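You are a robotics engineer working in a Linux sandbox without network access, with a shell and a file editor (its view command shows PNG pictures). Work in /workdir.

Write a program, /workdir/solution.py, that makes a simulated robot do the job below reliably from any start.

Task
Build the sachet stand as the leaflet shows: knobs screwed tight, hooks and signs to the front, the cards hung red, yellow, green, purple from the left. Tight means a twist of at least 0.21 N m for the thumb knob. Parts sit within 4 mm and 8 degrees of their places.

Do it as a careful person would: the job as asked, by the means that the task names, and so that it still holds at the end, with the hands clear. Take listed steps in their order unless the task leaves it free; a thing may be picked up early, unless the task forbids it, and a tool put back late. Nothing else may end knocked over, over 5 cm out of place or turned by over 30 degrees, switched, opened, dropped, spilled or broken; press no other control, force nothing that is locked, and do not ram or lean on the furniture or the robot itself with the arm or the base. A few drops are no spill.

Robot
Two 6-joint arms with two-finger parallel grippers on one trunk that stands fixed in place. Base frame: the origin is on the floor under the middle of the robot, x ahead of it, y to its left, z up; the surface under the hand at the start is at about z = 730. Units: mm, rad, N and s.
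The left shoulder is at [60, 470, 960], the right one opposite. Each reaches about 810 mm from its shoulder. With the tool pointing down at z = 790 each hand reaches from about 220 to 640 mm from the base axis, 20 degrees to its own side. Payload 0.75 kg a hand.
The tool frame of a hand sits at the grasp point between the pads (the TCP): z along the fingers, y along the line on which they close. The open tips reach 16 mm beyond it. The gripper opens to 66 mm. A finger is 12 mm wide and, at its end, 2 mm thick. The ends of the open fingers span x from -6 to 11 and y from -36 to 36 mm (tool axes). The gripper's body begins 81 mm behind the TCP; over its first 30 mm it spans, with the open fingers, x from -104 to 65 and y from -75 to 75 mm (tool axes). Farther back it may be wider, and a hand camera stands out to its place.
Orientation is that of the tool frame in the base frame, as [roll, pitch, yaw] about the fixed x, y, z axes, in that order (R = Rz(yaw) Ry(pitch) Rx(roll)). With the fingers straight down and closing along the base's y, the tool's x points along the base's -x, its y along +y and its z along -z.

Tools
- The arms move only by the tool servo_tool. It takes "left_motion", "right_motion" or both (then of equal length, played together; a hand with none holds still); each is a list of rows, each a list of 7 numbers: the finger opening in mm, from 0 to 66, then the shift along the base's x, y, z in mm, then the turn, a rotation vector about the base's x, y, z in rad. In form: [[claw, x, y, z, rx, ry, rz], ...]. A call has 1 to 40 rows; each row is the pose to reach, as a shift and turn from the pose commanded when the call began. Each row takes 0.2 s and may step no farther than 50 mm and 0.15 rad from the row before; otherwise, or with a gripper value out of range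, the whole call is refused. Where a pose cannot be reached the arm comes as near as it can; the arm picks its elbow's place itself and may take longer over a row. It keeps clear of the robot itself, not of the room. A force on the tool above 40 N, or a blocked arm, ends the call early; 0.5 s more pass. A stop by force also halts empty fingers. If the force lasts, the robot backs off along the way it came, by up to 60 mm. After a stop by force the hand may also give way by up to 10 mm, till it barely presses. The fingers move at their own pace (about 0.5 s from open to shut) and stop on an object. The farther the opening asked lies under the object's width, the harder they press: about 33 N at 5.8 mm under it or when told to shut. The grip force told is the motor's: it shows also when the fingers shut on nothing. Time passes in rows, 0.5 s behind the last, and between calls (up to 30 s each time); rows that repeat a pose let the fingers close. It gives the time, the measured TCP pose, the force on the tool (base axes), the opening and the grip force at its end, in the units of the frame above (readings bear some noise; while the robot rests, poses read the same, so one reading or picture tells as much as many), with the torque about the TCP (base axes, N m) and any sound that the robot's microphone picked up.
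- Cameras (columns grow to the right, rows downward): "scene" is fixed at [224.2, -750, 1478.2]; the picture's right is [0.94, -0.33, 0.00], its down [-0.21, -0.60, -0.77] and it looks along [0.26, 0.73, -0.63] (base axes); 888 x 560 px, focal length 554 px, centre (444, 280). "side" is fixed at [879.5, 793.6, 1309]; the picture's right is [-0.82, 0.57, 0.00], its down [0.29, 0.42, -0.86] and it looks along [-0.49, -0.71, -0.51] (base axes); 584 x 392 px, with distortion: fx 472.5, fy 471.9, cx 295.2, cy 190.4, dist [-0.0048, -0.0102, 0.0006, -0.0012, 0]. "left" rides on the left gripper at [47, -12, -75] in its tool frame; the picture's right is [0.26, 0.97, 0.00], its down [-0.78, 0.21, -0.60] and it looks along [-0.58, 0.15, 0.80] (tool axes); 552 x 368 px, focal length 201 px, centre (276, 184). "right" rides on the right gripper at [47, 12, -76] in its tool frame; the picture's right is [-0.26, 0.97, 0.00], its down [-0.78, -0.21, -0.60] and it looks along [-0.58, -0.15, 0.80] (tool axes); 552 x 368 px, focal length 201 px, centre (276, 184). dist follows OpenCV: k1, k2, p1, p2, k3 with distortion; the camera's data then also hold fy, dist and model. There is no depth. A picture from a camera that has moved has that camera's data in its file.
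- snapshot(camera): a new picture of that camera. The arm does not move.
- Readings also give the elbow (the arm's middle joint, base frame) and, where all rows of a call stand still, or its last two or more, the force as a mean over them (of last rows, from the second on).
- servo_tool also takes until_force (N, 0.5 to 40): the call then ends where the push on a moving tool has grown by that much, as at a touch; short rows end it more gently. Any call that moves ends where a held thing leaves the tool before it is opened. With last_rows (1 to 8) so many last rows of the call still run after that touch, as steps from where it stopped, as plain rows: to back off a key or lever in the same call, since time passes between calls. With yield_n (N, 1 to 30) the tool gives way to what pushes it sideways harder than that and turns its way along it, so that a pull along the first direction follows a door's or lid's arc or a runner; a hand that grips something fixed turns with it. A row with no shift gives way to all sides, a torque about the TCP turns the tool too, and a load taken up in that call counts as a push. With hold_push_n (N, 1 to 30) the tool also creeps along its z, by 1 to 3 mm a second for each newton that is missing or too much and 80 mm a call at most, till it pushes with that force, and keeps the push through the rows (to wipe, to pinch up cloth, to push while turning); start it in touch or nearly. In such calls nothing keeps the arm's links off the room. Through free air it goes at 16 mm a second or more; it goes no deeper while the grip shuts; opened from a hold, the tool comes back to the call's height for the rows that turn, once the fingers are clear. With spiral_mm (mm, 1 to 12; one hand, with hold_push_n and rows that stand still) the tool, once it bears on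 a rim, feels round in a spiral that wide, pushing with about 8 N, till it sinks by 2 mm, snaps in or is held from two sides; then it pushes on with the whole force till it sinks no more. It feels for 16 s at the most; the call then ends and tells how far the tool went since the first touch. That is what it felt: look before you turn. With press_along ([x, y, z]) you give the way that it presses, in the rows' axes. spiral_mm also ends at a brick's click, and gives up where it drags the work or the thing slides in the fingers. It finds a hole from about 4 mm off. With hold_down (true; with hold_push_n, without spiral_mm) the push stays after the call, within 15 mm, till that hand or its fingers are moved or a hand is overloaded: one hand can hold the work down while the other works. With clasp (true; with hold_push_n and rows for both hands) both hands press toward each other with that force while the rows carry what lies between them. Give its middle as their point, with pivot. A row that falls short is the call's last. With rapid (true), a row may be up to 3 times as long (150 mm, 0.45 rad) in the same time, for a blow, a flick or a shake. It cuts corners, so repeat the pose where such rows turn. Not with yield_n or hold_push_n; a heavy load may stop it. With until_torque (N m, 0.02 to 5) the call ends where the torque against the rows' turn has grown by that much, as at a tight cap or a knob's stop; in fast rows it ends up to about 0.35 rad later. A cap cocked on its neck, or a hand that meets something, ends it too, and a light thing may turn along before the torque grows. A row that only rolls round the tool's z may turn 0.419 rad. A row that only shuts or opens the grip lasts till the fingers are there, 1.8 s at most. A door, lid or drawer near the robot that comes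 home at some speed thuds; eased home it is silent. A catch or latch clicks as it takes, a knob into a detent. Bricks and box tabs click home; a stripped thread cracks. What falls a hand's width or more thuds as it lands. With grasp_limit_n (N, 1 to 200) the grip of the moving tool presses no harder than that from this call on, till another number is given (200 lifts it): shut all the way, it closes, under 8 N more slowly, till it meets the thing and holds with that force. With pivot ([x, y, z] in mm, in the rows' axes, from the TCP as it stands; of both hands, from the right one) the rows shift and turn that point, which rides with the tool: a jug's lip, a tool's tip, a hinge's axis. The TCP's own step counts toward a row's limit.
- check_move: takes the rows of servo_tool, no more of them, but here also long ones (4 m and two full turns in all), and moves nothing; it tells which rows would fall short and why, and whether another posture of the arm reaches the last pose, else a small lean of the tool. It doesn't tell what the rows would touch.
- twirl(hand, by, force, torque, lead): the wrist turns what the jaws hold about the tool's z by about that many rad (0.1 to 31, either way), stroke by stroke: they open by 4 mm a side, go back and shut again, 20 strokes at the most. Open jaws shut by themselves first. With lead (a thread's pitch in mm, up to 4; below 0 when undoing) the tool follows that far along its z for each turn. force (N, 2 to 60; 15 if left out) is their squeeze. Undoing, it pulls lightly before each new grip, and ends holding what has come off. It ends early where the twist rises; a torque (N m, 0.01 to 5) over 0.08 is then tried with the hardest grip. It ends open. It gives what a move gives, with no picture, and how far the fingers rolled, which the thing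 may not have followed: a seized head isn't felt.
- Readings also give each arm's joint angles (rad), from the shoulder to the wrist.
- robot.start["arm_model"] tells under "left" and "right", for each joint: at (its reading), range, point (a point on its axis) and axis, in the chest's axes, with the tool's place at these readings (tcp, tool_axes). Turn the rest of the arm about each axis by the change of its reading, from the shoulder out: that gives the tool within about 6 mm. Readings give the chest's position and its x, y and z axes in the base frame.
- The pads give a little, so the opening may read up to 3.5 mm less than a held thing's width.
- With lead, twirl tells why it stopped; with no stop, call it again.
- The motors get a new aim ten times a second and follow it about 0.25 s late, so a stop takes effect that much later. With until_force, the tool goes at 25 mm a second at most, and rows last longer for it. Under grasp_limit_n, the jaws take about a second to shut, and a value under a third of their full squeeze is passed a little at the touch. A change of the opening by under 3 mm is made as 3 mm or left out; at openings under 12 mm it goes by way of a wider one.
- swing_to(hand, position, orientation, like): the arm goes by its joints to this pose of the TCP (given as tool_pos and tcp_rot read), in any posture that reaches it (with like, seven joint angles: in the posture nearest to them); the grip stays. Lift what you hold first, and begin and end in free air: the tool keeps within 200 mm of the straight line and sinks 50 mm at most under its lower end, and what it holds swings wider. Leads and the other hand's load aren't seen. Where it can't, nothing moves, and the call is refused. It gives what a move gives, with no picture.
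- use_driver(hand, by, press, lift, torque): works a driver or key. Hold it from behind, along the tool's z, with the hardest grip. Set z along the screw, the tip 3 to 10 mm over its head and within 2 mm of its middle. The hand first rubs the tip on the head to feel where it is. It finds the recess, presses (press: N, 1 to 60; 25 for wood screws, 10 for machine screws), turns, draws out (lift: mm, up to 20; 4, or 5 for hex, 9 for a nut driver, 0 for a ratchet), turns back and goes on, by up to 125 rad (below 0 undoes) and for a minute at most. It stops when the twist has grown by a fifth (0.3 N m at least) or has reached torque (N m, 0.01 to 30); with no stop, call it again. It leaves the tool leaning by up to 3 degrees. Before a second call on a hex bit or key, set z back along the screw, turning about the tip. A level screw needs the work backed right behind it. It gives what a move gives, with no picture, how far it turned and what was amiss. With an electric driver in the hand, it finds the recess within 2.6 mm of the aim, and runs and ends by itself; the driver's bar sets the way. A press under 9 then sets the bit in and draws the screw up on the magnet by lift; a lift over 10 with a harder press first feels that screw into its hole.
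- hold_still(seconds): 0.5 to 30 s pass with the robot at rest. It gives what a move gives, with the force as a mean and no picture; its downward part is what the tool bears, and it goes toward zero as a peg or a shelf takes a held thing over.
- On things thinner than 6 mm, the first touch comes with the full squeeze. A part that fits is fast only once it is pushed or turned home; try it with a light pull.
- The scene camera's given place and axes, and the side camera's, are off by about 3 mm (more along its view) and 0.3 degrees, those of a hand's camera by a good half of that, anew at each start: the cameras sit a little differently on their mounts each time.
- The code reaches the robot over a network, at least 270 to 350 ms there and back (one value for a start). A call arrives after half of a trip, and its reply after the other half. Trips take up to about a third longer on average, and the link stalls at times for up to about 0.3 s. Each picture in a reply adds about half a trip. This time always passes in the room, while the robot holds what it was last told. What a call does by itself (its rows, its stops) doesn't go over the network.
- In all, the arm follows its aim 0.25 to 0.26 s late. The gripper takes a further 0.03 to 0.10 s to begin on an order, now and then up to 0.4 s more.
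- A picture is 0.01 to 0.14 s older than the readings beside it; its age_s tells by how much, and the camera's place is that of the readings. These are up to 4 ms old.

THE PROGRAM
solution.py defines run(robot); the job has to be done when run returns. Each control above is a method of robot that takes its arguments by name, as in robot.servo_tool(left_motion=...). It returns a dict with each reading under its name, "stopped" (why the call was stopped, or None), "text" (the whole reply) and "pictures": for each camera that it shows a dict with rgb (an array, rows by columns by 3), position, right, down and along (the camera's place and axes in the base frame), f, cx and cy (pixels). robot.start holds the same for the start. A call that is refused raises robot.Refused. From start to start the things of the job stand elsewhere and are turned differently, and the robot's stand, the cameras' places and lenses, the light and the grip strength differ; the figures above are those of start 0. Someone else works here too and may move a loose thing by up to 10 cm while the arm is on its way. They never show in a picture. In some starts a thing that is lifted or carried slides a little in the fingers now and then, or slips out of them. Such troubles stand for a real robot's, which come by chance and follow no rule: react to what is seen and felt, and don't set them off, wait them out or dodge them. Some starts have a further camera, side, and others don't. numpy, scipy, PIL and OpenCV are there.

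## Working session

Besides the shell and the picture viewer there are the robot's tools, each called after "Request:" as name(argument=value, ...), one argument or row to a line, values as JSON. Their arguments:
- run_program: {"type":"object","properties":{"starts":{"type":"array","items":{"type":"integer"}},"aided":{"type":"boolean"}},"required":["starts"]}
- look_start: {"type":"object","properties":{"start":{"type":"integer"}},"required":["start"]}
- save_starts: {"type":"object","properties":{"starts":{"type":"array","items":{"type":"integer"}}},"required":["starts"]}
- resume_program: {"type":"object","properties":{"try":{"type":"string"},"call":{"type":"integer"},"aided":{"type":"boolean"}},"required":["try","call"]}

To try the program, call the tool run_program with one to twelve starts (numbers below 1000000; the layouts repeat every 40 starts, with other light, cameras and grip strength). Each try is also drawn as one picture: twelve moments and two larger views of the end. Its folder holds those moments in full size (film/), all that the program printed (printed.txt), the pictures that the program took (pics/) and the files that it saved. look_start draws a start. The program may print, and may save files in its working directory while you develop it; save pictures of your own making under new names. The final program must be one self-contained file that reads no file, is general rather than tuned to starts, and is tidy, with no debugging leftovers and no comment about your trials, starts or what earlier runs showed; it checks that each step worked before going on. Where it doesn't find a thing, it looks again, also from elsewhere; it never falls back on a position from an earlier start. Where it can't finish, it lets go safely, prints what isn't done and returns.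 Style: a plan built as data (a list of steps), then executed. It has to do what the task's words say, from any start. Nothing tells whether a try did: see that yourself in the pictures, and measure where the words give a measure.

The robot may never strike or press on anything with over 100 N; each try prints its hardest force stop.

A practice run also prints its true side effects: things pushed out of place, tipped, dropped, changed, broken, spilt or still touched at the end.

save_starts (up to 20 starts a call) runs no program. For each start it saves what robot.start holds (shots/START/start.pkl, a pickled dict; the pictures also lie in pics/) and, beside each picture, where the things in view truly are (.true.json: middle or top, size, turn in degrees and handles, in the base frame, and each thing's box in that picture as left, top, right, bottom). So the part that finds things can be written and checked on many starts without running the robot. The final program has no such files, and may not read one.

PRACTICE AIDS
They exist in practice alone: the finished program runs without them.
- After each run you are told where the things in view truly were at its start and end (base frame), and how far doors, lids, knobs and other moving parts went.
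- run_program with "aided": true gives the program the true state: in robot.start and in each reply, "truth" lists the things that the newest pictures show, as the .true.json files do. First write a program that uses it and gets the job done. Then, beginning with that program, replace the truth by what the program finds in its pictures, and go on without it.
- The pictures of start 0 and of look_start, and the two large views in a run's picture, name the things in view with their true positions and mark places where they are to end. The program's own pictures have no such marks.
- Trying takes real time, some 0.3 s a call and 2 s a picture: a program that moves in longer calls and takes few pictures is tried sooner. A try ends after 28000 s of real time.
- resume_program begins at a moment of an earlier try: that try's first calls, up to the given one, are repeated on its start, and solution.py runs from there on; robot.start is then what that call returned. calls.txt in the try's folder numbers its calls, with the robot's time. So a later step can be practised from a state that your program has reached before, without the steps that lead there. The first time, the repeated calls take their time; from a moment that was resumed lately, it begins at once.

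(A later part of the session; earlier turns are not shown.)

```bash
cd /workdir && cat src/g_arm.py src/h_cell.py
```

```text
# ---------------------------------------------------------------- one arm: its errors and its friction

OFFSET_DOUBT = rad([1.3, 1.3, 1.6, 3, 3, 3])
FLEX_DOUBT = rad([0, 1.0, 1.0, 0.8, 0.8, 0])
WANDER = rad([0.22, 0.22, 0.28, 0.5, 0.5, 0.5])
USUAL_FRICTION = rad([[0, 0, 0.15, 0], [0, 0, 0.3, 0.8], [0, 0, 0.2, 0.2], [0, 0, 0.15, 0], [0, 0, 0.17, 0], [0, 0, 0.1, 0]])
FRICTION_DOUBT = rad([[.04, 0, .07, 0], [.15, .8, .15, .5], [.12, .5, .1, .15], [.06, .25, .07, 0], [.08, .25, .07, 0], [.05, 0, .05, 0]])
SLIP = rad(0.17)
STIFFNESS = 1000.0 * np.array([150, 140, 150, 55, 60, 14])


def read_pose(reading, hand):
    return pose(reading[hand + "_tool_pos"], Rotation.from_euler("xyz", reading[hand + "_tcp_rot"]).as_matrix())


def camera_pose(data):
    return pose(data["position"], Rotation.from_matrix(np.c_[data["right"], data["down"], data["along"]]).as_matrix())


class Arm:
    """The readings q are off from the true joint angles by errors that the pictures bring to light.

    A moving joint comes to rest short of its command by its sag, plus or minus its play. Both have a fixed part and
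    one that grows with the load, and all four are learnt.
    """

    def __init__(self, hand, estimate, start):
        self.hand, self.tool, self.estimate = hand, hand + " tool", estimate
        self.columns = estimate.grow(np.r_[OFFSET_DOUBT, FLEX_DOUBT, WANDER, 1.5, 1.5, 1.5])
        self.errors = np.zeros(21)
        estimate.arms[self.tool] = self
        self.q, self.load = None, None
        self.read(start)
        self.command, self.in_step = read_pose(start, hand), False
        self.opening, self.held = self.gap, None
        self.friction, self.friction_doubt = USUAL_FRICTION.copy(), np.array([np.diag(d ** 2) for d in FRICTION_DOUBT])
        self.doubt_sag(0.6)

    def read(self, reading):
        angles = np.array(reading[self.hand + "_joint angles"])[[0, 1, 3, 4, 5, 6]]
        other = inverse(self.hand, read_pose(reading, self.hand))
        self.note(angles + (other - angles) / 2 * (np.abs(other - angles).max() < 0.01))
        self.gap, self.squeeze = reading[self.hand + "_finger_gap"], reading[self.hand + "_grasp_force"]
        self.force = np.array(reading[self.hand + "_wrist_force"])
        self.twist = -read_pose(reading, self.hand)[:3, 2] @ reading[self.hand + "_torque"]

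    def note(self, q):
        """Takes a new reading; the farther the joints went, the less is known of their passing errors."""
        if self.q is not None:
            way = np.abs(q - self.q)
            keep = np.exp(-(way.sum() / 6 + way) / 1.2 - 0.04 * np.minimum(way / rad(0.5), 1) - 0.002)
            rows, P = slice(self.columns.start + 12, self.columns.start + 18), self.estimate.P
            P[rows] *= keep[:, None]
            P[:, rows] *= keep
            P[rows, rows] += np.diag(WANDER ** 2 * (1 - keep ** 2))
            self.errors[12:18] *= keep
        self.q, self.load = q, gravity_load(self.hand, q)

    def deviation(self, load, errors):
        return errors[:6] + errors[6:12] * load + errors[12:18]

    def true_pose(self, step=None):
        errors = self.errors if step is None else self.errors + step[self.columns]
        return shifted(forward(self.hand, self.q + self.deviation(self.load, errors)), errors[18:])

    def twists(self):
        J = jacobian(self.hand, self.q + self.deviation(self.load, self.errors), -self.errors[18:])
        return np.hstack([J, J * self.load, J, np.eye(6)[:, :3]])

    def solve(self, T):
        """The readings at which the tool truly has this pose."""
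        q = inverse(self.hand, shifted(T, -self.errors[18:]))
        return q - self.deviation(gravity_load(self.hand, q), self.errors)

    def pose_at(self, q):
        return shifted(forward(self.hand, q + self.deviation(gravity_load(self.hand, q), self.errors)), self.errors[18:])

    def boxes(self, q, gap):
        """The room that the arm truly takes at these readings; the gripper's boxes come first."""
        upper, fore, tool = links(self.hand, q + self.deviation(self.load, self.errors))[:3]
        parts = [placed(tool, gripper_boxes(gap)), placed(fore, FOREARM_BOXES), placed(upper, UPPER_ARM_BOXES)]
        if self.held:
            parts.append(placed(tool @ self.estimate.relative(self.held, self.tool), SHAPES[self.held].boxes))
        return placed(pose(self.errors[18:]), np.concatenate(parts))

    def lead(self, q, way=0.0):
        """How far beyond these readings the command must lie for joints that go this way; for no way, to hold still."""
        load = gravity_load(self.hand, q)
        sag, loaded_sag, play, loaded_play = self.friction.T
        return sag + loaded_sag * load + way * np.maximum(play + loaded_play * np.abs(load), rad(0.04))

    def pressing(self, point, force):
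        """What to add to the joint commands for a point of the tool to press with this force."""
        return jacobian(self.hand, self.q, apply(forward(self.hand, self.q), point))[:3].T @ force / STIFFNESS

    def doubt_sag(self, degrees):
        """Forgets the fixed part of the sag, which also stands for any error in the command that is on record."""
        self.friction[:, 0], self.friction_doubt[:, 0], self.friction_doubt[:, :, 0] = 0, 0, 0
        self.friction_doubt[:, 0, 0] = FRICTION_DOUBT[:, 0] ** 2 + rad(degrees) ** 2

    def commands(self, path):
        """Joint commands under which the readings follow a path, and the way each joint was going at its end."""
        commands, way = [], np.zeros(6)
        steps = np.diff(path, axis=0, prepend=[self.q])
        moving = np.abs(steps).sum(0) > 0.6 * SLIP
        for q, step in zip(path, steps):
            way = np.where(moving & (np.abs(step) > 1e-5), np.sign(step), way)
            commands.append(q + self.lead(q, way))
        return commands, way

    def learn(self, before, command, way):
        """Corrects the friction figures by where a free move came to rest."""
        travel = self.q - before
        way = np.where((way == 0) & (np.abs(travel) > 0.4 * SLIP), np.sign(travel), way)
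        drift = min(np.abs(travel).sum(), 1) * (1 if self.in_step else 5) + 0.15
        for j in range(6):
            C = self.friction_doubt[j] + np.diag([drift * FRICTION_DOUBT[j, 0], 0, 0.2 * FRICTION_DOUBT[j, 2], 0]) ** 2
            a = np.array([1, self.load[j], way[j], way[j] * abs(self.load[j])])
            misfit = command[j] - self.q[j] - a @ self.friction[j]
            if way[j] and (abs(travel[j]) > 0.4 * SLIP or misfit * way[j] > 0):
                gain = C @ a / (a @ C @ a + SLIP ** 2)
                self.friction[j] += gain * np.clip(misfit, -rad(2), rad(2))
                C = C - np.outer(gain, a @ C)
            self.friction_doubt[j] = C
        if self.in_step:
            self.friction[:, 0] = np.clip(self.friction[:, 0], -2 * FRICTION_DOUBT[:, 0], 2 * FRICTION_DOUBT[:, 0])

    def fewest_joints(self, T, point, tolerance):
        """Readings that bring the tool near a close pose. Each joint that moves slips a little, so few are moved.

        The tolerance is a matrix that scales the misfit of the point and of the turn to one.
        """
        now = self.true_pose()
        wanted = tolerance @ np.r_[apply(T, point) - apply(now, point), difference(now, T)[1]]
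        J = tolerance @ jacobian(self.hand, self.q, apply(forward(self.hand, self.q), point))
        best, least = np.zeros(6), wanted @ wanted
        for code in range(1, 64):
            chosen = np.array([code >> j & 1 for j in range(6)], bool)
            step = np.zeros(6)
            step[chosen] = np.linalg.solve(J[:, chosen].T @ J[:, chosen] + 1e-3 * np.eye(chosen.sum()), J[:, chosen].T @ wanted)
            cost = np.sum((wanted - J @ step) ** 2) + SLIP ** 2 * np.sum(J[:, chosen] ** 2)
            if cost < least and np.abs(step[chosen]).min() > 0.8 * SLIP:
                best, least = step, cost
        return self.q + best, float(np.sqrt(wanted @ wanted))


# ---------------------------------------------------------------- moving and looking

class Trouble(Exception):
    """A step did not go as it should."""


def tolerance(across, along, tilt, spin=None, axis=Z):
    """A matrix that scales a misfit to one: mm across and along an axis, degrees away from it and about it."""
    lengthwise = np.outer(unit(axis), unit(axis))
    crosswise, out = np.eye(3) - lengthwise, np.zeros((6, 6))
    out[:3, :3] = crosswise / across + lengthwise / along
    out[3:, 3:] = crosswise / rad(tilt) + lengthwise / rad(tilt if spin is None else spin)
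    return out


def between(A, B, share, point=(0, 0, 0)):
    """A pose on the way from A to B, along which a point that rides with them goes straight."""
    R = turn(share * difference(A, B)[1]) @ A[:3, :3]
    return pose((1 - share) * apply(A, point) + share * apply(B, point) - R @ np.asarray(point, float), R)


class Cell:
    """The robot, and the estimate of it and of the things around it."""

    def __init__(self, robot):
        self.robot, self.estimate = robot, Estimate()
        self.arms = {hand: Arm(hand, self.estimate, robot.start) for hand in HANDS}
        self.grey, self.fixed = {}, boxes_from([((150, 1200), (-1500, 1500), (TABLE - 60, TABLE))])
        self.random = np.random.default_rng(1)
        for camera, data in robot.start["pictures"].items():
            self.grey[camera] = grey_level(data["rgb"])
            if camera in HANDS:
                self.calibrate(self.arms[camera], data)
            else:
                self.estimate.put(camera, None, camera_pose(data), spread(2.5, 0.25, 4.5))

    def calibrate(self, arm, data):
        """Finds where a hand's camera sits from the outline of that hand's fingers."""
        self.estimate.put(arm.hand, arm.tool, inv(arm.command) @ camera_pose(data), spread(1.6, 0.2, 2.3))
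        self.estimate.put("fingers", arm.tool, np.eye(4), spread(0.15, 0.05), fingers_shape(arm.gap))
        fit = self.estimate.fit(Picture(arm.hand, data, self.grey[arm.hand]), ["fingers"])
        if fit.share > 0.6:
            self.estimate.accept(fit)
        self.estimate.frames["fingers"].shape = None

    def pose(self, name):
        return self.estimate.pose(name)

    def things(self):
        return [name for name, frame in self.estimate.frames.items() if frame.shape and frame.shown]

    # ------------------------------------------------------------ commands

    def call(self, control, **arguments):
        reply = getattr(self.robot, control)(**arguments)
        for arm in self.arms.values():
            arm.read(reply)
        return reply

    def send(self, hand, commands, **options):
        """Plays joint commands, one a row; steps that are too long for a row are divided. Tells why it stopped early."""
        arm, poses = self.arms[hand], []
        for q in commands:
            last, T = poses[-1] if poses else arm.command, forward(hand, q)
            shift, swing = difference(last, T)
            count = int(max(norm(shift) / 48, norm(swing) / 0.145)) + 1
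            poses += [between(last, T, (i + 1) / count) for i in range(count)]
        for first in range(0, len(poses), 40):
            part = poses[first:first + 40]
            rows = [[float(v) for v in np.r_[(arm.opening, *difference(arm.command, T))]] for T in part]
            reply = self.call("servo_tool", **{hand + "_motion": rows}, **options)
            arm.command = part[-1]
            if reply["stopped"]:
                self.lose_step(hand)
                return reply["stopped"]
        return None

    def lose_step(self, hand):
        """After a call that moved the command by itself, takes it to lie where the arm rests."""
        arm = self.arms[hand]
        arm.doubt_sag(1.0)
        arm.command, arm.in_step = forward(hand, arm.q), False

    def regain_step(self, hand):
        """Sets the command anew as a whole pose, the one that holds the arm where it is."""
        arm = self.arms[hand]
        sag = arm.lead(arm.q) - arm.friction[:, 0]
        T = forward(hand, arm.q + sag)
        try:
            self.call("swing_to", hand=hand, position=T[:3, 3].tolist(), like=np.insert(arm.q, 2, 0).tolist(),
                      orientation=Rotation.from_matrix(T[:3, :3]).as_euler("xyz").tolist())
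        except self.robot.Refused:
            return
        arm.command, arm.in_step = T, True
        arm.doubt_sag(0)

    def follow(self, hand, path):
        """Moves the readings along a path through free air, then eases the command so that the joints do not creep."""
        arm = self.arms[hand]
        before, (commands, way) = arm.q, arm.commands(path)
        stopped = self.send(hand, [*commands, commands[-1], commands[-1], path[-1] + arm.lead(path[-1])])
        if stopped:
            raise Trouble(f"the {hand} arm was stopped: {stopped}")
        arm.learn(before, commands[-1], way)

    def urge(self, hand, path, extra=0.0):
        """Follows a path as far as what the tool touches allows; the extra is added to the commands and stays."""
        commands = list(np.array(self.arms[hand].commands(path)[0]) + extra)
        return self.send(hand, commands + commands[-1:])

    def rest(self, hand, rows=1, **options):
        """Commands the arm to where it is, so that it presses on nothing; the fingers go to their opening."""
        arm = self.arms[hand]
        return self.send(hand, [arm.q + arm.lead(arm.q)] * rows, **options)

    def fingers(self, hand, opening, **options):
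        arm = self.arms[hand]
        arm.opening = opening
        self.call("servo_tool", **{hand + "_motion": [[float(opening), 0, 0, 0, 0, 0, 0]] * 2}, **options)
        return arm.gap

    def roll(self, hand, angle, **options):
        """Turns the tool about its own axis by the wrist's last joint alone."""
        arm = self.arms[hand]
        count = int(abs(angle) / (0.4 if arm.in_step else 0.14)) + 1
        rows = [[float(v) for v in np.r_[arm.opening, 0, 0, 0, angle * (i + 1) / count * arm.command[:3, 2]]] for i in range(count)]
        reply = self.call("servo_tool", **{hand + "_motion": (rows + rows[-1:])[:40]}, **options)
        arm.command = arm.command @ pose(R=Rz(angle * min(40 / count, 1)))
        if reply["stopped"]:
            self.lose_step(hand)

    def line(self, hand, T, pace=12.0, point=(0, 0, 0)):
        """Readings along the straight way to a true pose, pace mm apart."""
        arm = self.arms[hand]
        now = arm.true_pose()
        count = int(max(norm(apply(T, point) - apply(now, point)) / pace, norm(difference(now, T)[1]) / (0.006 * pace))) + 1
        path = [arm.solve(between(now, T, (i + 1) / count, point)) for i in range(count)]
        if min(map(joint_room, path)) < -0.02 or np.abs(np.diff([arm.q, *path], axis=0)).max() > 0.6:
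            raise Trouble(f"the {hand} arm cannot go straight there")
        return path

    def slide(self, hand, T, pace=12.0, point=(0, 0, 0)):
        self.follow(hand, self.line(hand, T, pace, point))

    def settle(self, hand, T, within, point=(0, 0, 0), tries=5):
        """Nudges the tool toward a close pose until its misfit is within the tolerance; gives the misfit that is left."""
        arm = self.arms[hand]
        for attempt in range(tries + 1):
            q, misfit = arm.fewest_joints(T, point, within)
            if misfit < 1 or attempt == tries or np.array_equal(q, arm.q):
                return misfit
            count = int(np.abs(q - arm.q).max() / rad(2.5)) + 1
            self.follow(hand, np.linspace(arm.q, q, count + 1)[1:])

    # ------------------------------------------------------------ keeping clear

    def obstacles(self, hand, ignore=()):
        other = self.arms[OTHER[hand]]
        skip = {*ignore, self.arms[hand].held, other.held}
        parts = [placed(self.pose(n), SHAPES[n].boxes) for n in self.things() if n not in skip]
        return np.concatenate([TRUNK, self.fixed, *parts, *([] if other.hand in skip else [other.boxes(other.q, other.gap)])])

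    def clearance(self, hand, path, obstacles, gap=None):
        """The least distance from the obstacles at each point of a path."""
        arm = self.arms[hand]
        boxes = np.concatenate([arm.boxes(q, arm.gap if gap is None else gap) for q in path])
        return separation(boxes, obstacles).reshape(len(path), -1).min(1)

    def joint_line(self, hand, a, b, pace):
        sweep = np.abs(b - a) @ [600, 600, 450, 200, 200, 120]
        return np.linspace(a, b, int(sweep / pace) + 2)

    def route(self, hand, goal, margin=22.0):
        """Corners of a way in joint space that keeps its distance, less so near ends that lie closer than that."""
        arm, obstacles = self.arms[hand], self.obstacles(hand)
        ends = np.array([arm.q, goal])
        tips, room = np.array([arm.pose_at(q)[:3, 3] for q in ends]), self.clearance(hand, ends, obstacles)

        def clear(a, b):
            path = self.joint_line(hand, a, b, 25)
            away = norm(np.array([forward(hand, q)[:3, 3] for q in path])[:, None] - tips, axis=2)
            needed = np.minimum((room - 2 + 0.2 * np.maximum(away - 15, 0)).min(1), margin)
            return bool(np.all(self.clearance(hand, path, obstacles) >= needed))

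        def exits(q):
            T, out = arm.pose_at(q), [q]
            inward = unit((shoulder(hand) - T[:3, 3]) * [1, 1, 0])
            for size in (50, 110, 200, 300):
                for way in (Z, -T[:3, 2], unit(Z + inward), inward, *unit(self.random.normal(size=(2, 3)) + Z + inward)):
                    via = arm.solve(shifted(T, size * way))
                    if joint_room(via) > 0.02 and np.abs(via - q).max() < 2 and clear(q, via):
                        out.append(via)
            return out

        if clear(*ends):
            return [goal]
        pairs = [(a, b) for a in exits(arm.q) for b in exits(goal)]
        pairs.sort(key=lambda p: sum(len(self.joint_line(hand, *leg, 10)) for leg in zip((arm.q, *p), (*p, goal))))
        for a, b in pairs[1:120]:
            if clear(a, b):
                return [a, b, goal]
        raise Trouble(f"no clear way for the {hand} arm")

    def travel(self, hand, T, pace=40.0):
        """Takes the tool to a true pose by a clear way."""
        arm = self.arms[hand]
        goal = arm.solve(T)
        if joint_room(goal) < 0:
            raise Trouble(f"the {hand} arm does not reach there")
        if not arm.in_step and self.clearance(hand, [arm.q], self.obstacles(hand))[0] > 20:
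            self.regain_step(hand)
        path = [arm.q]
        for corner in self.route(hand, goal):
            a, b = path[-1], corner
            if np.abs(b - a).max() > 1e-6:
                dense = np.array([forward(hand, q) for q in np.linspace(a, b, 9)])
                steps = np.array([list(map(norm, difference(A, B))) for A, B in zip(dense, dense[1:])]).sum(0)
                count = int(1.25 * max(steps[0] / pace, steps[1] / (0.0033 * pace))) + 1
                share = np.linspace(0, 1, count + 1)[1:]
                path += list(a + np.outer(share - 0.12 * np.sin(2 * np.pi * share), b - a))
        self.follow(hand, path[1:] or [goal])

    # ------------------------------------------------------------ pictures

    def snap(self, camera):
        return self.picture(camera, self.robot.snapshot(camera=camera)["pictures"][camera])

    def picture(self, camera, data):
        """Wraps a camera's data, with the arms blocked out."""
        picture, eye = Picture(camera, data, self.grey[camera]), inv(self.pose(camera))
        for hand, arm in self.arms.items():
            if hand == camera:
                hulls = [apply(arm.true_pose(), (np.array(h) + [0, arm.gap / 2, 0]) * [1, s, 1]) for h in FINGER_OUTLINES for s in (-1, 1)]
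            else:
                boxes = arm.boxes(arm.q, arm.gap)[:len(gripper_boxes(0)) + 3]
                boxes[:, 4] += 2
                hulls = corners(boxes)
            for hull in hulls:
                points = apply(eye, hull)
                if hand == camera or points[:, 2].min() > 10:
                    pixels = np.clip(picture.project(points), -9e3, 9e3).astype(np.int32)
                    cv2.fillConvexPoly(picture.blocked, cv2.convexHull(pixels), 1)
        picture.blocked = cv2.dilate(picture.blocked, np.ones((7, 7), np.uint8))
        return picture

    def look(self, camera, names, picture=None, least=0.45):
        """Fits the named things to a picture; those that it bears out correct the estimate. Gives the fit."""
        picture = picture or self.snap(camera)
        first = fit = self.estimate.fit(picture, names)
        for _ in range(2):
            good = [n for n in fit.counts if fit.counts[n] >= 5 and fit.support[n] >= least]
            if len(good) == sum(count >= 5 for count in fit.counts.values()) or not good:
                break
            fit = self.estimate.fit(picture, good)
        if good:
            self.estimate.accept(fit)
        return Fit(fit.step, fit.shrink, fit.surprise, {**first.support, **fit.support}, {**first.counts, **fit.counts})
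```

```bash
cd /workdir && cat src/j_hands.py src/k_foot.py src/l_seat.py
```

```text
# ---------------------------------------------------------------- taking hold and letting go

PAD = np.array([2.5, 0, 5.0])


def grip_at(point, closing, approach):
    """The tool's pose in a thing's frame, with the middle of the pads at that point."""
    y, z = unit(closing), unit(approach)
    R = np.c_[np.cross(y, z), y, z]
    return pose(point - R @ PAD, R)


def backed(T, distance):
    return T @ pose((0, 0, -distance))


class Hands(Cell):
    def near(self, name, radius=260):
        """The things around one thing, itself first."""
        middle = self.pose(name)[:3, 3]
        return [name] + [n for n in self.things() if n != name and norm(self.pose(n)[:2, 3] - middle[:2]) < radius]

    def reach_for(self, hand, name, grip, opening, back=40):
        """Brings the open fingers round a thing."""
        arm = self.arms[hand]
        arm.opening = opening
        self.travel(hand, backed(self.pose(name) @ grip, back + 15))
        self.look(hand, self.near(name))
        self.slide(hand, backed(self.pose(name) @ grip, back - 15))
        self.look(hand, self.near(name))
        self.settle(hand, backed(self.pose(name) @ grip, back - 15), tolerance(2, 5, 2, axis=arm.true_pose()[:3, 2]), PAD, 2)
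        self.slide(hand, self.pose(name) @ grip, 8)
        self.settle(hand, self.pose(name) @ grip, tolerance(1.3, 1.5, 2, axis=arm.true_pose()[:3, 2]), PAD, 3)

    def park(self, hand):
        """Takes a hand out of the other's way."""
        T = leaning((260, -400 * SIDE[hand], 1060))
        if norm(self.arms[hand].true_pose()[:3, 3] - T[:3, 3]) > 60:
            self.travel(hand, T)

    def strain(self, hand, T, gap, obstacles):
        """How ill a tool pose suits an arm; infinite where the arm cannot take it. The fingertips may come close."""
        arm = self.arms[hand]
        q = arm.solve(T)
        if joint_room(q) < 0.04:
            return np.inf
        room = separation(arm.boxes(q, gap), obstacles)
        room[:2 * len(FINGER)] += np.tile([4, 2, 0, 0, 0], 2)
        if room.min() < 3:
            return np.inf
        cramped = 40 * max(0.3 - joint_room(q), 0) + 25 * max(0.95 - q[2], 0) + 10 * max(0.45 - q[4], 0)
        return cramped + 0.6 * max(14 - room[len(FINGER) * 2:].min(), 0) + 0.4 * max(8 - room.min(), 0)

    def take(self, hand, name, grip, opening, width):
        """Closes the fingers on a thing; from then on it rides with the tool, flat between the pads."""
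        arm, estimate = self.arms[hand], self.estimate
        self.reach_for(hand, name, grip, opening)
        self.fingers(hand, 0)
        if not width - 3.6 < arm.gap < width + 2.5:
            raise Trouble(f"the fingers did not close on the {name}")
        estimate.attach(name, arm.tool)
        arm.held = name
        self.align_with_pads(hand, grip)

    def align_with_pads(self, hand, grip):
        arm, estimate = self.arms[hand], self.estimate
        name, pads = arm.held, pose(PAD)
        estimate.loosen(name, [0.5, 3, 0.5, rad(5), rad(1.2), rad(5)], grip @ pads)
        for _ in range(2):
            off = inv(pads) @ estimate.relative(name, arm.tool) @ grip @ pads
            A = np.zeros((6, len(estimate.P)))
            A[:, estimate.frames[name].columns] = adjoint(inv(grip @ pads))
            estimate.observe(A[1::2], -np.r_[off[:3, 3], rotvec(off[:3, :3])][1::2], [0.25, rad(0.7), rad(0.7)])

    def tool_for(self, hand, T):
        """The tool's pose at which the held thing has this pose."""
        arm = self.arms[hand]
        return T @ inv(self.estimate.relative(arm.held, arm.tool))


# ---------------------------------------------------------------- bringing the foot within reach

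GYRATION, STRIDE, SOCKET_GRIP = 155.0, 25.0, 34.0
LEANS = np.array([[0, 0], [1, 0], [-1, 0], [0, 1], [0, -1]]) * np.sin(rad(22))
HOLDS = [(hand, np.array(socket, float), lean) for hand in HANDS for socket in SOCKETS for lean in LEANS]


def turned(vectors, yaw):
    c, s = np.cos(yaw), np.sin(yaw)
    return np.stack([c * vectors[..., 0] - s * vectors[..., 1], s * vectors[..., 0] + c * vectors[..., 1]], -1)


def dragged(states, sockets, shifts):
    """Where the foot (x, y, yaw) gets to when one of its sockets is pulled over the table like a pin."""
    lever = turned(sockets, states[:, 2])
    swing = (lever[:, 0] * shifts[:, 1] - lever[:, 1] * shifts[:, 0]) / (GYRATION ** 2 + (lever ** 2).sum(1))
    return np.c_[states[:, :2] + lever + shifts - turned(lever, swing), wrap(states[:, 2] + swing)]


def room_on_table(states, outlines):
    """The distance from the foot to the nearest of some rectangles, each given by its four corners."""
    own = states[:, None, :2] + turned(rectangle(0, 0, 304, 124)[None], states[:, None, 2])
    room = np.full(len(states), np.inf)
    for outline in outlines:
        sides = np.broadcast_to(unit(np.diff(outline[:3], axis=0)), (len(states), 2, 2))
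        axes = np.concatenate([sides, unit(np.diff(own[:, :3], axis=1))], 1).transpose(0, 2, 1)
        a, b = own @ axes, outline @ axes
        room = np.minimum(room, np.maximum(a.min(1) - b.max(1), b.min(1) - a.max(1)).max(1))
    return room


def drag_plan(start, held, toll, graspable, arrived):
    """The cheapest row of (hold, foot state) to a good place; changes of grip and tight spots cost extra."""
    sockets = np.array([HOLDS[h][1] for h in range(len(HOLDS))])
    strides = STRIDE * ring(0, 0, 1, 12)
    seen = np.zeros((len(HOLDS), 90, 90, 90), bool)
    waiting = {}

    def queue(cost, states, hold, parents):
        waiting.setdefault(cost, []).append(np.c_[states, hold, parents])

    for hold in range(len(HOLDS)):
        queue(0 if hold == held else 8, start[None], [hold], [-1])
    reached, regripped = np.zeros((0, 5)), np.zeros(seen.shape[1:], bool)
    while waiting:
        cost = min(waiting)
        nodes = np.vstack(waiting.pop(cost))
        cells = np.floor(nodes[:, :3] / [15, 15, rad(4)]).astype(int) % 90
        keys, index = np.unique(np.ravel_multi_index((nodes[:, 3].astype(int), *cells.T), seen.shape), return_index=True)
        index = index[~seen.ravel()[keys]]
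        index = index[graspable(nodes[index, :3], nodes[index, 3].astype(int))]
        tolls = toll(nodes[index, :3])
        index, tolls = index[tolls >= 0], tolls[tolls >= 0]
        nodes, cells, numbers = nodes[index], cells[index], len(reached) + np.arange(len(index))
        hold = nodes[:, 3].astype(int)
        seen[(hold, *cells.T)] = True
        reached = np.vstack([reached, nodes])
        misfit = arrived(nodes[:, :3])
        if len(nodes) and misfit.min() < 1:
            path, number = [], numbers[misfit.argmin()]
            while number >= 0:
                path.insert(0, (int(reached[number, 3]), reached[number, :3]))
                number = int(reached[number, 4])
            return path
        for extra in set(tolls):
            each = np.repeat(np.flatnonzero(tolls == extra), len(strides))
            moved = dragged(nodes[each, :3], sockets[hold[each]], np.resize(strides, (len(each), 2)))
            queue(cost + 1 + extra, moved, hold[each], numbers[each])
        fresh = np.flatnonzero(~regripped[tuple(cells.T)])
        regripped[tuple(cells.T)] = True
        for other in range(len(HOLDS) if len(fresh) else 0):
            queue(cost + 8 + bool(HOLDS[other][2].any()), nodes[fresh, :3], np.full(len(fresh), other), numbers[fresh])
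    return None


class FootWork(Hands):
    def foot_state(self):
        T = self.pose("foot")
        return np.array([T[0, 3], T[1, 3], yaw_of(T)])

    def outlines(self):
        """What the foot must not run into on the table."""
        lying = [n for n in self.things() if "tray" in n or n != "foot" and self.estimate.frames[n].parent is None]
        return [corners(placed(self.pose(n), SHAPES[n].boxes[:1]))[0, [0, 4, 6, 2], :2] for n in lying]

    def awkwardness(self, states):
        """How ill a place suits the stand: it should face the robot, near the table's edge, each stud in a hand's reach."""
        studs = states[:, None, :2] + turned(np.array(SOCKETS, float)[None], states[:, None, 2])
        reach = np.min([norm(studs - shoulder(hand)[:2], axis=2) for hand in HANDS], 0).max(1)
        yaw = wrap(states[:, 2] + np.pi / 2)
        overhang = self.edge + 152 * np.abs(np.sin(yaw)) + 62 * np.cos(yaw) - states[:, 0]
        cost = (states[:, 0] - self.edge) + 0.4 * np.abs(states[:, 1]) + 2 * np.abs(deg(yaw)) + 4 * np.maximum(reach - 540, 0)
        return cost + 4 * np.maximum(overhang, 0) + 4 * np.maximum(6 - room_on_table(states, self.outlines()), 0)

    def least_awkwardness(self):
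        x, y, yaw = np.meshgrid(self.edge + np.arange(64, 130, 6), np.arange(-300, 200, 5), rad(np.arange(-114, -65, 3)))
        return self.awkwardness(np.c_[x.ravel(), y.ravel(), yaw.ravel()]).min()

    def socket_grips(self, hold):
        _, socket, lean = HOLDS[hold]
        approach = np.r_[lean, -np.sqrt(1 - lean @ lean)]
        return [grip_at(np.r_[socket, SOCKET_GRIP], closing, approach) for closing in (X, -X, Y, -Y) if closing @ approach == 0]

    def plan_drag(self, enough, barred, held):
        start, outlines = self.foot_state(), self.outlines()
        least = min(-8.0, room_on_table(start[None], outlines)[0] - 0.5)
        back = max(start[0] + 152 * abs(np.cos(start[2])) + 62 * abs(np.sin(start[2])) + 1, self.fixed[1, 0, 0] - self.fixed[1, 4, 0] - 10)
        tall = np.array([self.pose(n)[:2, 3] for n in self.things() if "card" in n or "post" in n])
        shoulders, sockets, leans = (np.array(v) for v in zip(*[(shoulder(h), s, lean) for h, s, lean in HOLDS]))

        def toll(states):
            depth, room = 152 * np.abs(np.cos(states[:, 2])) + 62 * np.abs(np.sin(states[:, 2])), room_on_table(states, outlines)
            inside = (states[:, 0] > np.minimum(self.edge + 40 + 0.2 * depth, start[0] - 1)) & (states[:, 0] + depth < back)
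            return np.where(inside & (room > least), np.array([14, 5, 1, 0])[np.digitize(room, [-3, 3, 10])], -1)

        def graspable(states, hold):
            point, lean = states[:, :2] + turned(sockets[hold], states[:, 2]), turned(leans[hold], states[:, 2])
            clear = norm((point - 95 * lean)[:, None] - tall, axis=2).min(1, initial=999) > 95
            clear &= point[:, 0] > TRUNK_FRONT + 62 + 55 * norm(lean, axis=1) + 200 * np.maximum(lean[:, 0], 0)
            for bad, state in barred:
                clear &= (hold != bad) | (norm(states[:, :2] - state[:2], axis=1) + 150 * np.abs(wrap(states[:, 2] - state[2])) > 22)
            return clear & (norm(point - 205 * lean - shoulders[hold, :2], axis=1) < 570)

        return drag_plan(start, held, toll, graspable, lambda states: self.awkwardness(states) / enough)

    def stroke(self, hand, grip, states):
        """Readings that carry a gripped socket through as many of these foot states as the arm can."""
        arm, obstacles, path = self.arms[hand], self.obstacles(hand, ["foot", OTHER[hand]]), []
        for x, y, yaw in states:
            q = arm.solve(flat(x, y, TABLE, yaw) @ grip)
            if joint_room(q) < 0.03 or path and np.abs(q - path[-1]).max() > 0.7 or self.clearance(hand, [q], obstacles, 46)[0] < 9:
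                break
            path.append(q)
        return path

    def leave_socket(self, hand):
        self.rest(hand)
        self.fingers(hand, 52)
        self.slide(hand, backed(self.arms[hand].true_pose(), 45))

    def bring_foot(self):
        """Drags the heavy foot by its sockets to the station, a short way at a time."""
        enough, hold, grip, barred = self.least_awkwardness() + 22, None, None, []
        for attempt in range(60):
            plan = self.plan_drag(enough + attempt / 2, barred, hold)
            if plan is None:
                raise Trouble("there is no way to bring the foot within reach")
            while len(plan) > 1 and plan[0][0] != plan[1][0]:
                plan.pop(0)
            states = [state for _, state in takewhile(lambda node: node[0] == plan[0][0], plan)]
            if hold is not None and (len(plan) == 1 or plan[0][0] != hold or len(self.stroke(HOLDS[hold][0], grip, states)) < 2):
                self.leave_socket(HOLDS[hold][0])
                self.look(HOLDS[hold][0], ["foot"])
                hold = None
            if len(plan) == 1:
                return
            hand, socket, _ = HOLDS[plan[0][0]]
            if hold is None:
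                grip = max(self.socket_grips(plan[0][0]), key=lambda g: self.stroke_merit(hand, g, states))
                feasible = len(self.stroke(hand, grip, states))
                if feasible < min(3, len(states)):
                    barred.append((plan[0][0], states[feasible]))
                    continue
                self.park(OTHER[hand])
                self.reach_for(hand, "foot", grip, 52)
                self.fingers(hand, 0)
                hold = plan[0][0]
            if self.pull(hand, socket, grip, states[:min(6, len(self.stroke(hand, grip, states)))]) < 8:
                barred.append((hold, states[1]))
        raise Trouble("the foot did not get within reach")

    def stroke_merit(self, hand, grip, states):
        path = self.stroke(hand, grip, states)
        return len(path) - 0.1 * max((abs(q[5]) for q in path), default=0)

    def pull(self, hand, socket, grip, states):
        """The foot holds the arm back, so the arm aims a little beyond; a stop by force only ends the stroke early."""
        arm, start = self.arms[hand], apply(self.arms[hand].true_pose(), PAD)
        poses = [flat(x, y, TABLE, yaw) @ grip for x, y, yaw in states]
        poses.append(shifted(poses[-1], 9 * unit(poses[-1][:3, 3] - poses[-2][:3, 3])))
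        self.urge(hand, [arm.solve(between(a, b, share)) for a, b in zip(poses, poses[1:]) for share in (0.5, 1)])
        pad = apply(arm.true_pose(), PAD)
        yaw = states[np.argmin([norm(apply(T, PAD) - pad) for T in poses[:-1]])][2]
        self.estimate.put("foot", None, flat(*(pad[:2] - turned(socket, yaw)), TABLE, yaw), spread(0.5, 0.05, 0.1))
        self.estimate.loosen("foot", spread(5, 0, 0, 6), pose((*socket, 0)))
        self.look(hand, ["foot"])
        self.look("scene", ["foot"])
        return norm(pad - start)


# ---------------------------------------------------------------- putting a held part into its seat

@dataclass
class Seat:
    """Where a part belongs on another, and how it finds its way in. Vectors are in the part's axes.

    The part comes down tilted so that its leading corner enters first, a little inside the hole. It is then rubbed
    toward that corner of the hole and from side to side until it drops in.
    """
    on: str
    place: np.ndarray
    depth: float
    corner: tuple = (0, 0, 0)
    tilt: tuple = (0, 0)
    inset: tuple = (0, 0)
    slide: tuple = (0, 0)
    rub: tuple = (3, 3)
    press: float = 4.0
    force: float = 7.0
    aim: float = 0.8
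    dip: float = 1.5
    toll: float = 0.0

    def accepts(self, grip):
        return True

    def frame(self, estimate):
        return estimate.pose(self.on) @ self.place

    def approach(self, height, tilted=1.0, inset=1.0):
        """The part's pose against its seated one, with its leading corner at that height above the rim."""
        toward = np.sign(self.corner[:2])
        R = turn(tilted * rad([-self.tilt[1] * toward[1], self.tilt[0] * toward[0], 0]))
        return pose(np.r_[-inset * toward * self.inset, self.depth + height] + self.corner - R @ self.corner, R)


class Seating(FootWork):
    def held_point(self, hand, point):
        arm = self.arms[hand]
        return apply(self.estimate.relative(arm.held, arm.tool), point)

    def offset(self, name, seat):
        """How far a part's leading corner is from its place, in the part's axes."""
        return apply(inv(seat.frame(self.estimate)) @ self.pose(name), seat.corner) - seat.corner

    def swayed(self, hand, q, point, shift):
        """Readings at which the wrist alone has moved a point of the tool sideways."""
        J = jacobian(hand, q, apply(forward(hand, q), point))[[0, 1, 5], 3:] * [[1], [1], [60]]
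        return q + np.r_[0, 0, 0, np.linalg.solve(J.T @ J + 400 * np.eye(3), J.T @ np.r_[shift[:2], 0])]

    def feel_in(self, hand, seat, rounds=2.5):
        """Lands the part on the rim and rubs it about."""
        arm, frame, point = self.arms[hand], seat.frame(self.estimate), self.held_point(hand, seat.corner)
        axes, start = frame[:3, :2], self.offset(arm.held, seat)[2] - seat.depth
        drop = lambda height: arm.solve(self.tool_for(hand, frame @ seat.approach(height)))
        path = [arm.q + drop(height) - drop(start) for height in np.linspace(start, min(start - 2, -seat.dip), 4)[1:]]
        landed = path[-1]
        path += [landed] * 2
        for share in np.linspace(0, 1, int(8 * rounds) + 1)[1:]:
            angle = 2 * np.pi * rounds * share
            shift = np.sign(seat.corner[:2]) * seat.slide * share + np.sqrt(share) * np.multiply(seat.rub, [np.cos(angle), np.sin(angle)])
            path.append(self.swayed(hand, landed, point, axes @ shift))
        path += [self.swayed(hand, landed, point, axes @ (np.sign(seat.corner[:2]) * seat.slide))] * 2
        force = np.r_[0, 0, 0, 0.4, np.linspace(0.8, 1.2, len(path) - 4)] * seat.press
        self.urge(hand, path, np.outer(force, arm.pressing(point, -Z)))

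    def push_home(self, hand, seat, way, force, rock=1.5):
        """Brings the part upright over the middle of its seat, then pushes it down by that much, rocking a little."""
        arm = self.arms[hand]
        now, sunk, count = arm.true_pose(), self.sunk(hand, seat), int(way / 3) + 1
        upright = self.tool_for(hand, seat.frame(self.estimate) @ seat.approach(-sunk, 0, 0))
        path = [arm.solve(between(now, upright, share, PAD)) for share in (0.5, 1, 1)]
        path += [arm.solve(shifted(upright, -Z * way * (i + 1) / count)) for i in range(count)]
        path += [self.swayed(hand, path[-1], PAD, shift) for shift in ring(0, 0, rock, 5)] + path[-1:]
        forces = np.r_[[0.5 * seat.press] * 3, np.linspace(seat.press, force, count), [force] * 6]
        self.urge(hand, path, np.outer(forces, arm.pressing(PAD, -Z)))

    def watch(self, hand, names, cameras=("scene", "side")):
        """Looks at a held part and its surroundings, with the hand's camera and with the fixed ones."""
        arm = self.arms[hand]
        self.estimate.loosen(arm.held, [0.6, 0.1, 0.6, rad(0.15), rad(1.2), rad(0.15)], inv(self.estimate.relative(arm.held, arm.tool)) @ pose(PAD))
        names = [arm.held, *(n for n in names if n != arm.held)]
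        fit = self.look(hand, names)
        for camera in cameras:
            if camera in self.grey:
                self.look(camera, names)
        return fit

    def hover(self, hand, seat, height, marks=None, error=(0, 0)):
        """Holds the part just above the rim, as well aimed as the joints allow."""
        arm = self.arms[hand]
        for cameras in (("scene", "side"), (), ()):
            self.watch(hand, marks or self.near(seat.on, 160), cameras)
            goal = self.tool_for(hand, seat.frame(self.estimate) @ seat.approach(height) @ pose((*error, 0)))
            point, within = self.held_point(hand, seat.corner), tolerance(seat.aim, 2.5, 0.9)
            if arm.fewest_joints(goal, point, within)[1] < 1.4:
                return
            self.settle(hand, goal, within, point, 3)

    def sunk(self, hand, seat):
        return seat.depth - self.offset(self.arms[hand].held, seat)[2]

    def lift(self, hand, snug, beyond=12.0):
        """Raises the held part; while it is still snug in a seat, in short pulls, so that it does not wedge."""
        arm = self.arms[hand]
        start, last, rock = arm.true_pose(), -9.0, 1.0
        for _ in range(int(snug / 12) + 8):
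            risen = arm.true_pose()[2, 3] - start[2, 3]
            if risen > snug - 4:
                if risen < snug + beyond - 6:
                    self.slide(hand, shifted(start, max(snug + beyond, risen + 12) * Z), 8)
                return
            rock, last = (1.0 if risen > last + 3 else min(rock + 1.5, 6)), risen
            path = self.line(hand, shifted(start, (risen + (14 if rock == 1 else 8)) * Z), 4)
            path += path[-1:] * 4 * (rock > 1)
            path = [self.swayed(hand, q, PAD, shift) for q, shift in zip(path, ring(0, 0, rock, len(path)))] + path[-1:]
            self.urge(hand, path, arm.pressing(PAD, (0.5 + rock) * Z))
        self.rest(hand)
        raise Trouble(f"the {arm.held} is stuck")

    def press_in(self, hand, seat):
        """Pushes a part that has found its seat all the way home; tells whether it got there."""
        slow = 0
        while slow < (3 if self.sunk(hand, seat) > 5 else 1) and self.sunk(hand, seat) > 0.5:
            before = self.sunk(hand, seat)
            way = np.clip(seat.depth - before, 1, 4 if slow else 5 if before < 4 else 8 if before < 20 else 14)
            self.push_home(hand, seat, way, seat.force, 1.5 + 1.5 * slow)
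            if self.sunk(hand, seat) > seat.depth - 2.5:
                return True
            slow = slow + 1 if self.sunk(hand, seat) < before + 2.5 else 0
        return False

    def insert(self, hand, seat):
        """Puts the held part into its seat, or lifts it out and tries again."""
        self.travel(hand, self.tool_for(hand, seat.frame(self.estimate) @ seat.approach(20)))
        for attempt in range(6):
            self.hover(hand, seat, 5)
            self.feel_in(hand, seat)
            if self.press_in(hand, seat):
                self.rest(hand)
                self.watch(hand, self.near(seat.on, 160), ())
                if self.sunk(hand, seat) > max(seat.depth - 4, 0.6 * seat.depth):
                    return
            self.lift(hand, self.sunk(hand, seat))
        raise Trouble(f"the {self.arms[hand].held} does not go in")

    def let_go(self, hand, on, opening, back=35):
        arm = self.arms[hand]
        self.fingers(hand, opening)
        self.estimate.attach(arm.held, on)
        self.estimate.loosen(arm.held, spread(1, 1.5))
        arm.held = None
        self.slide(hand, backed(arm.true_pose(), back), 9)
```

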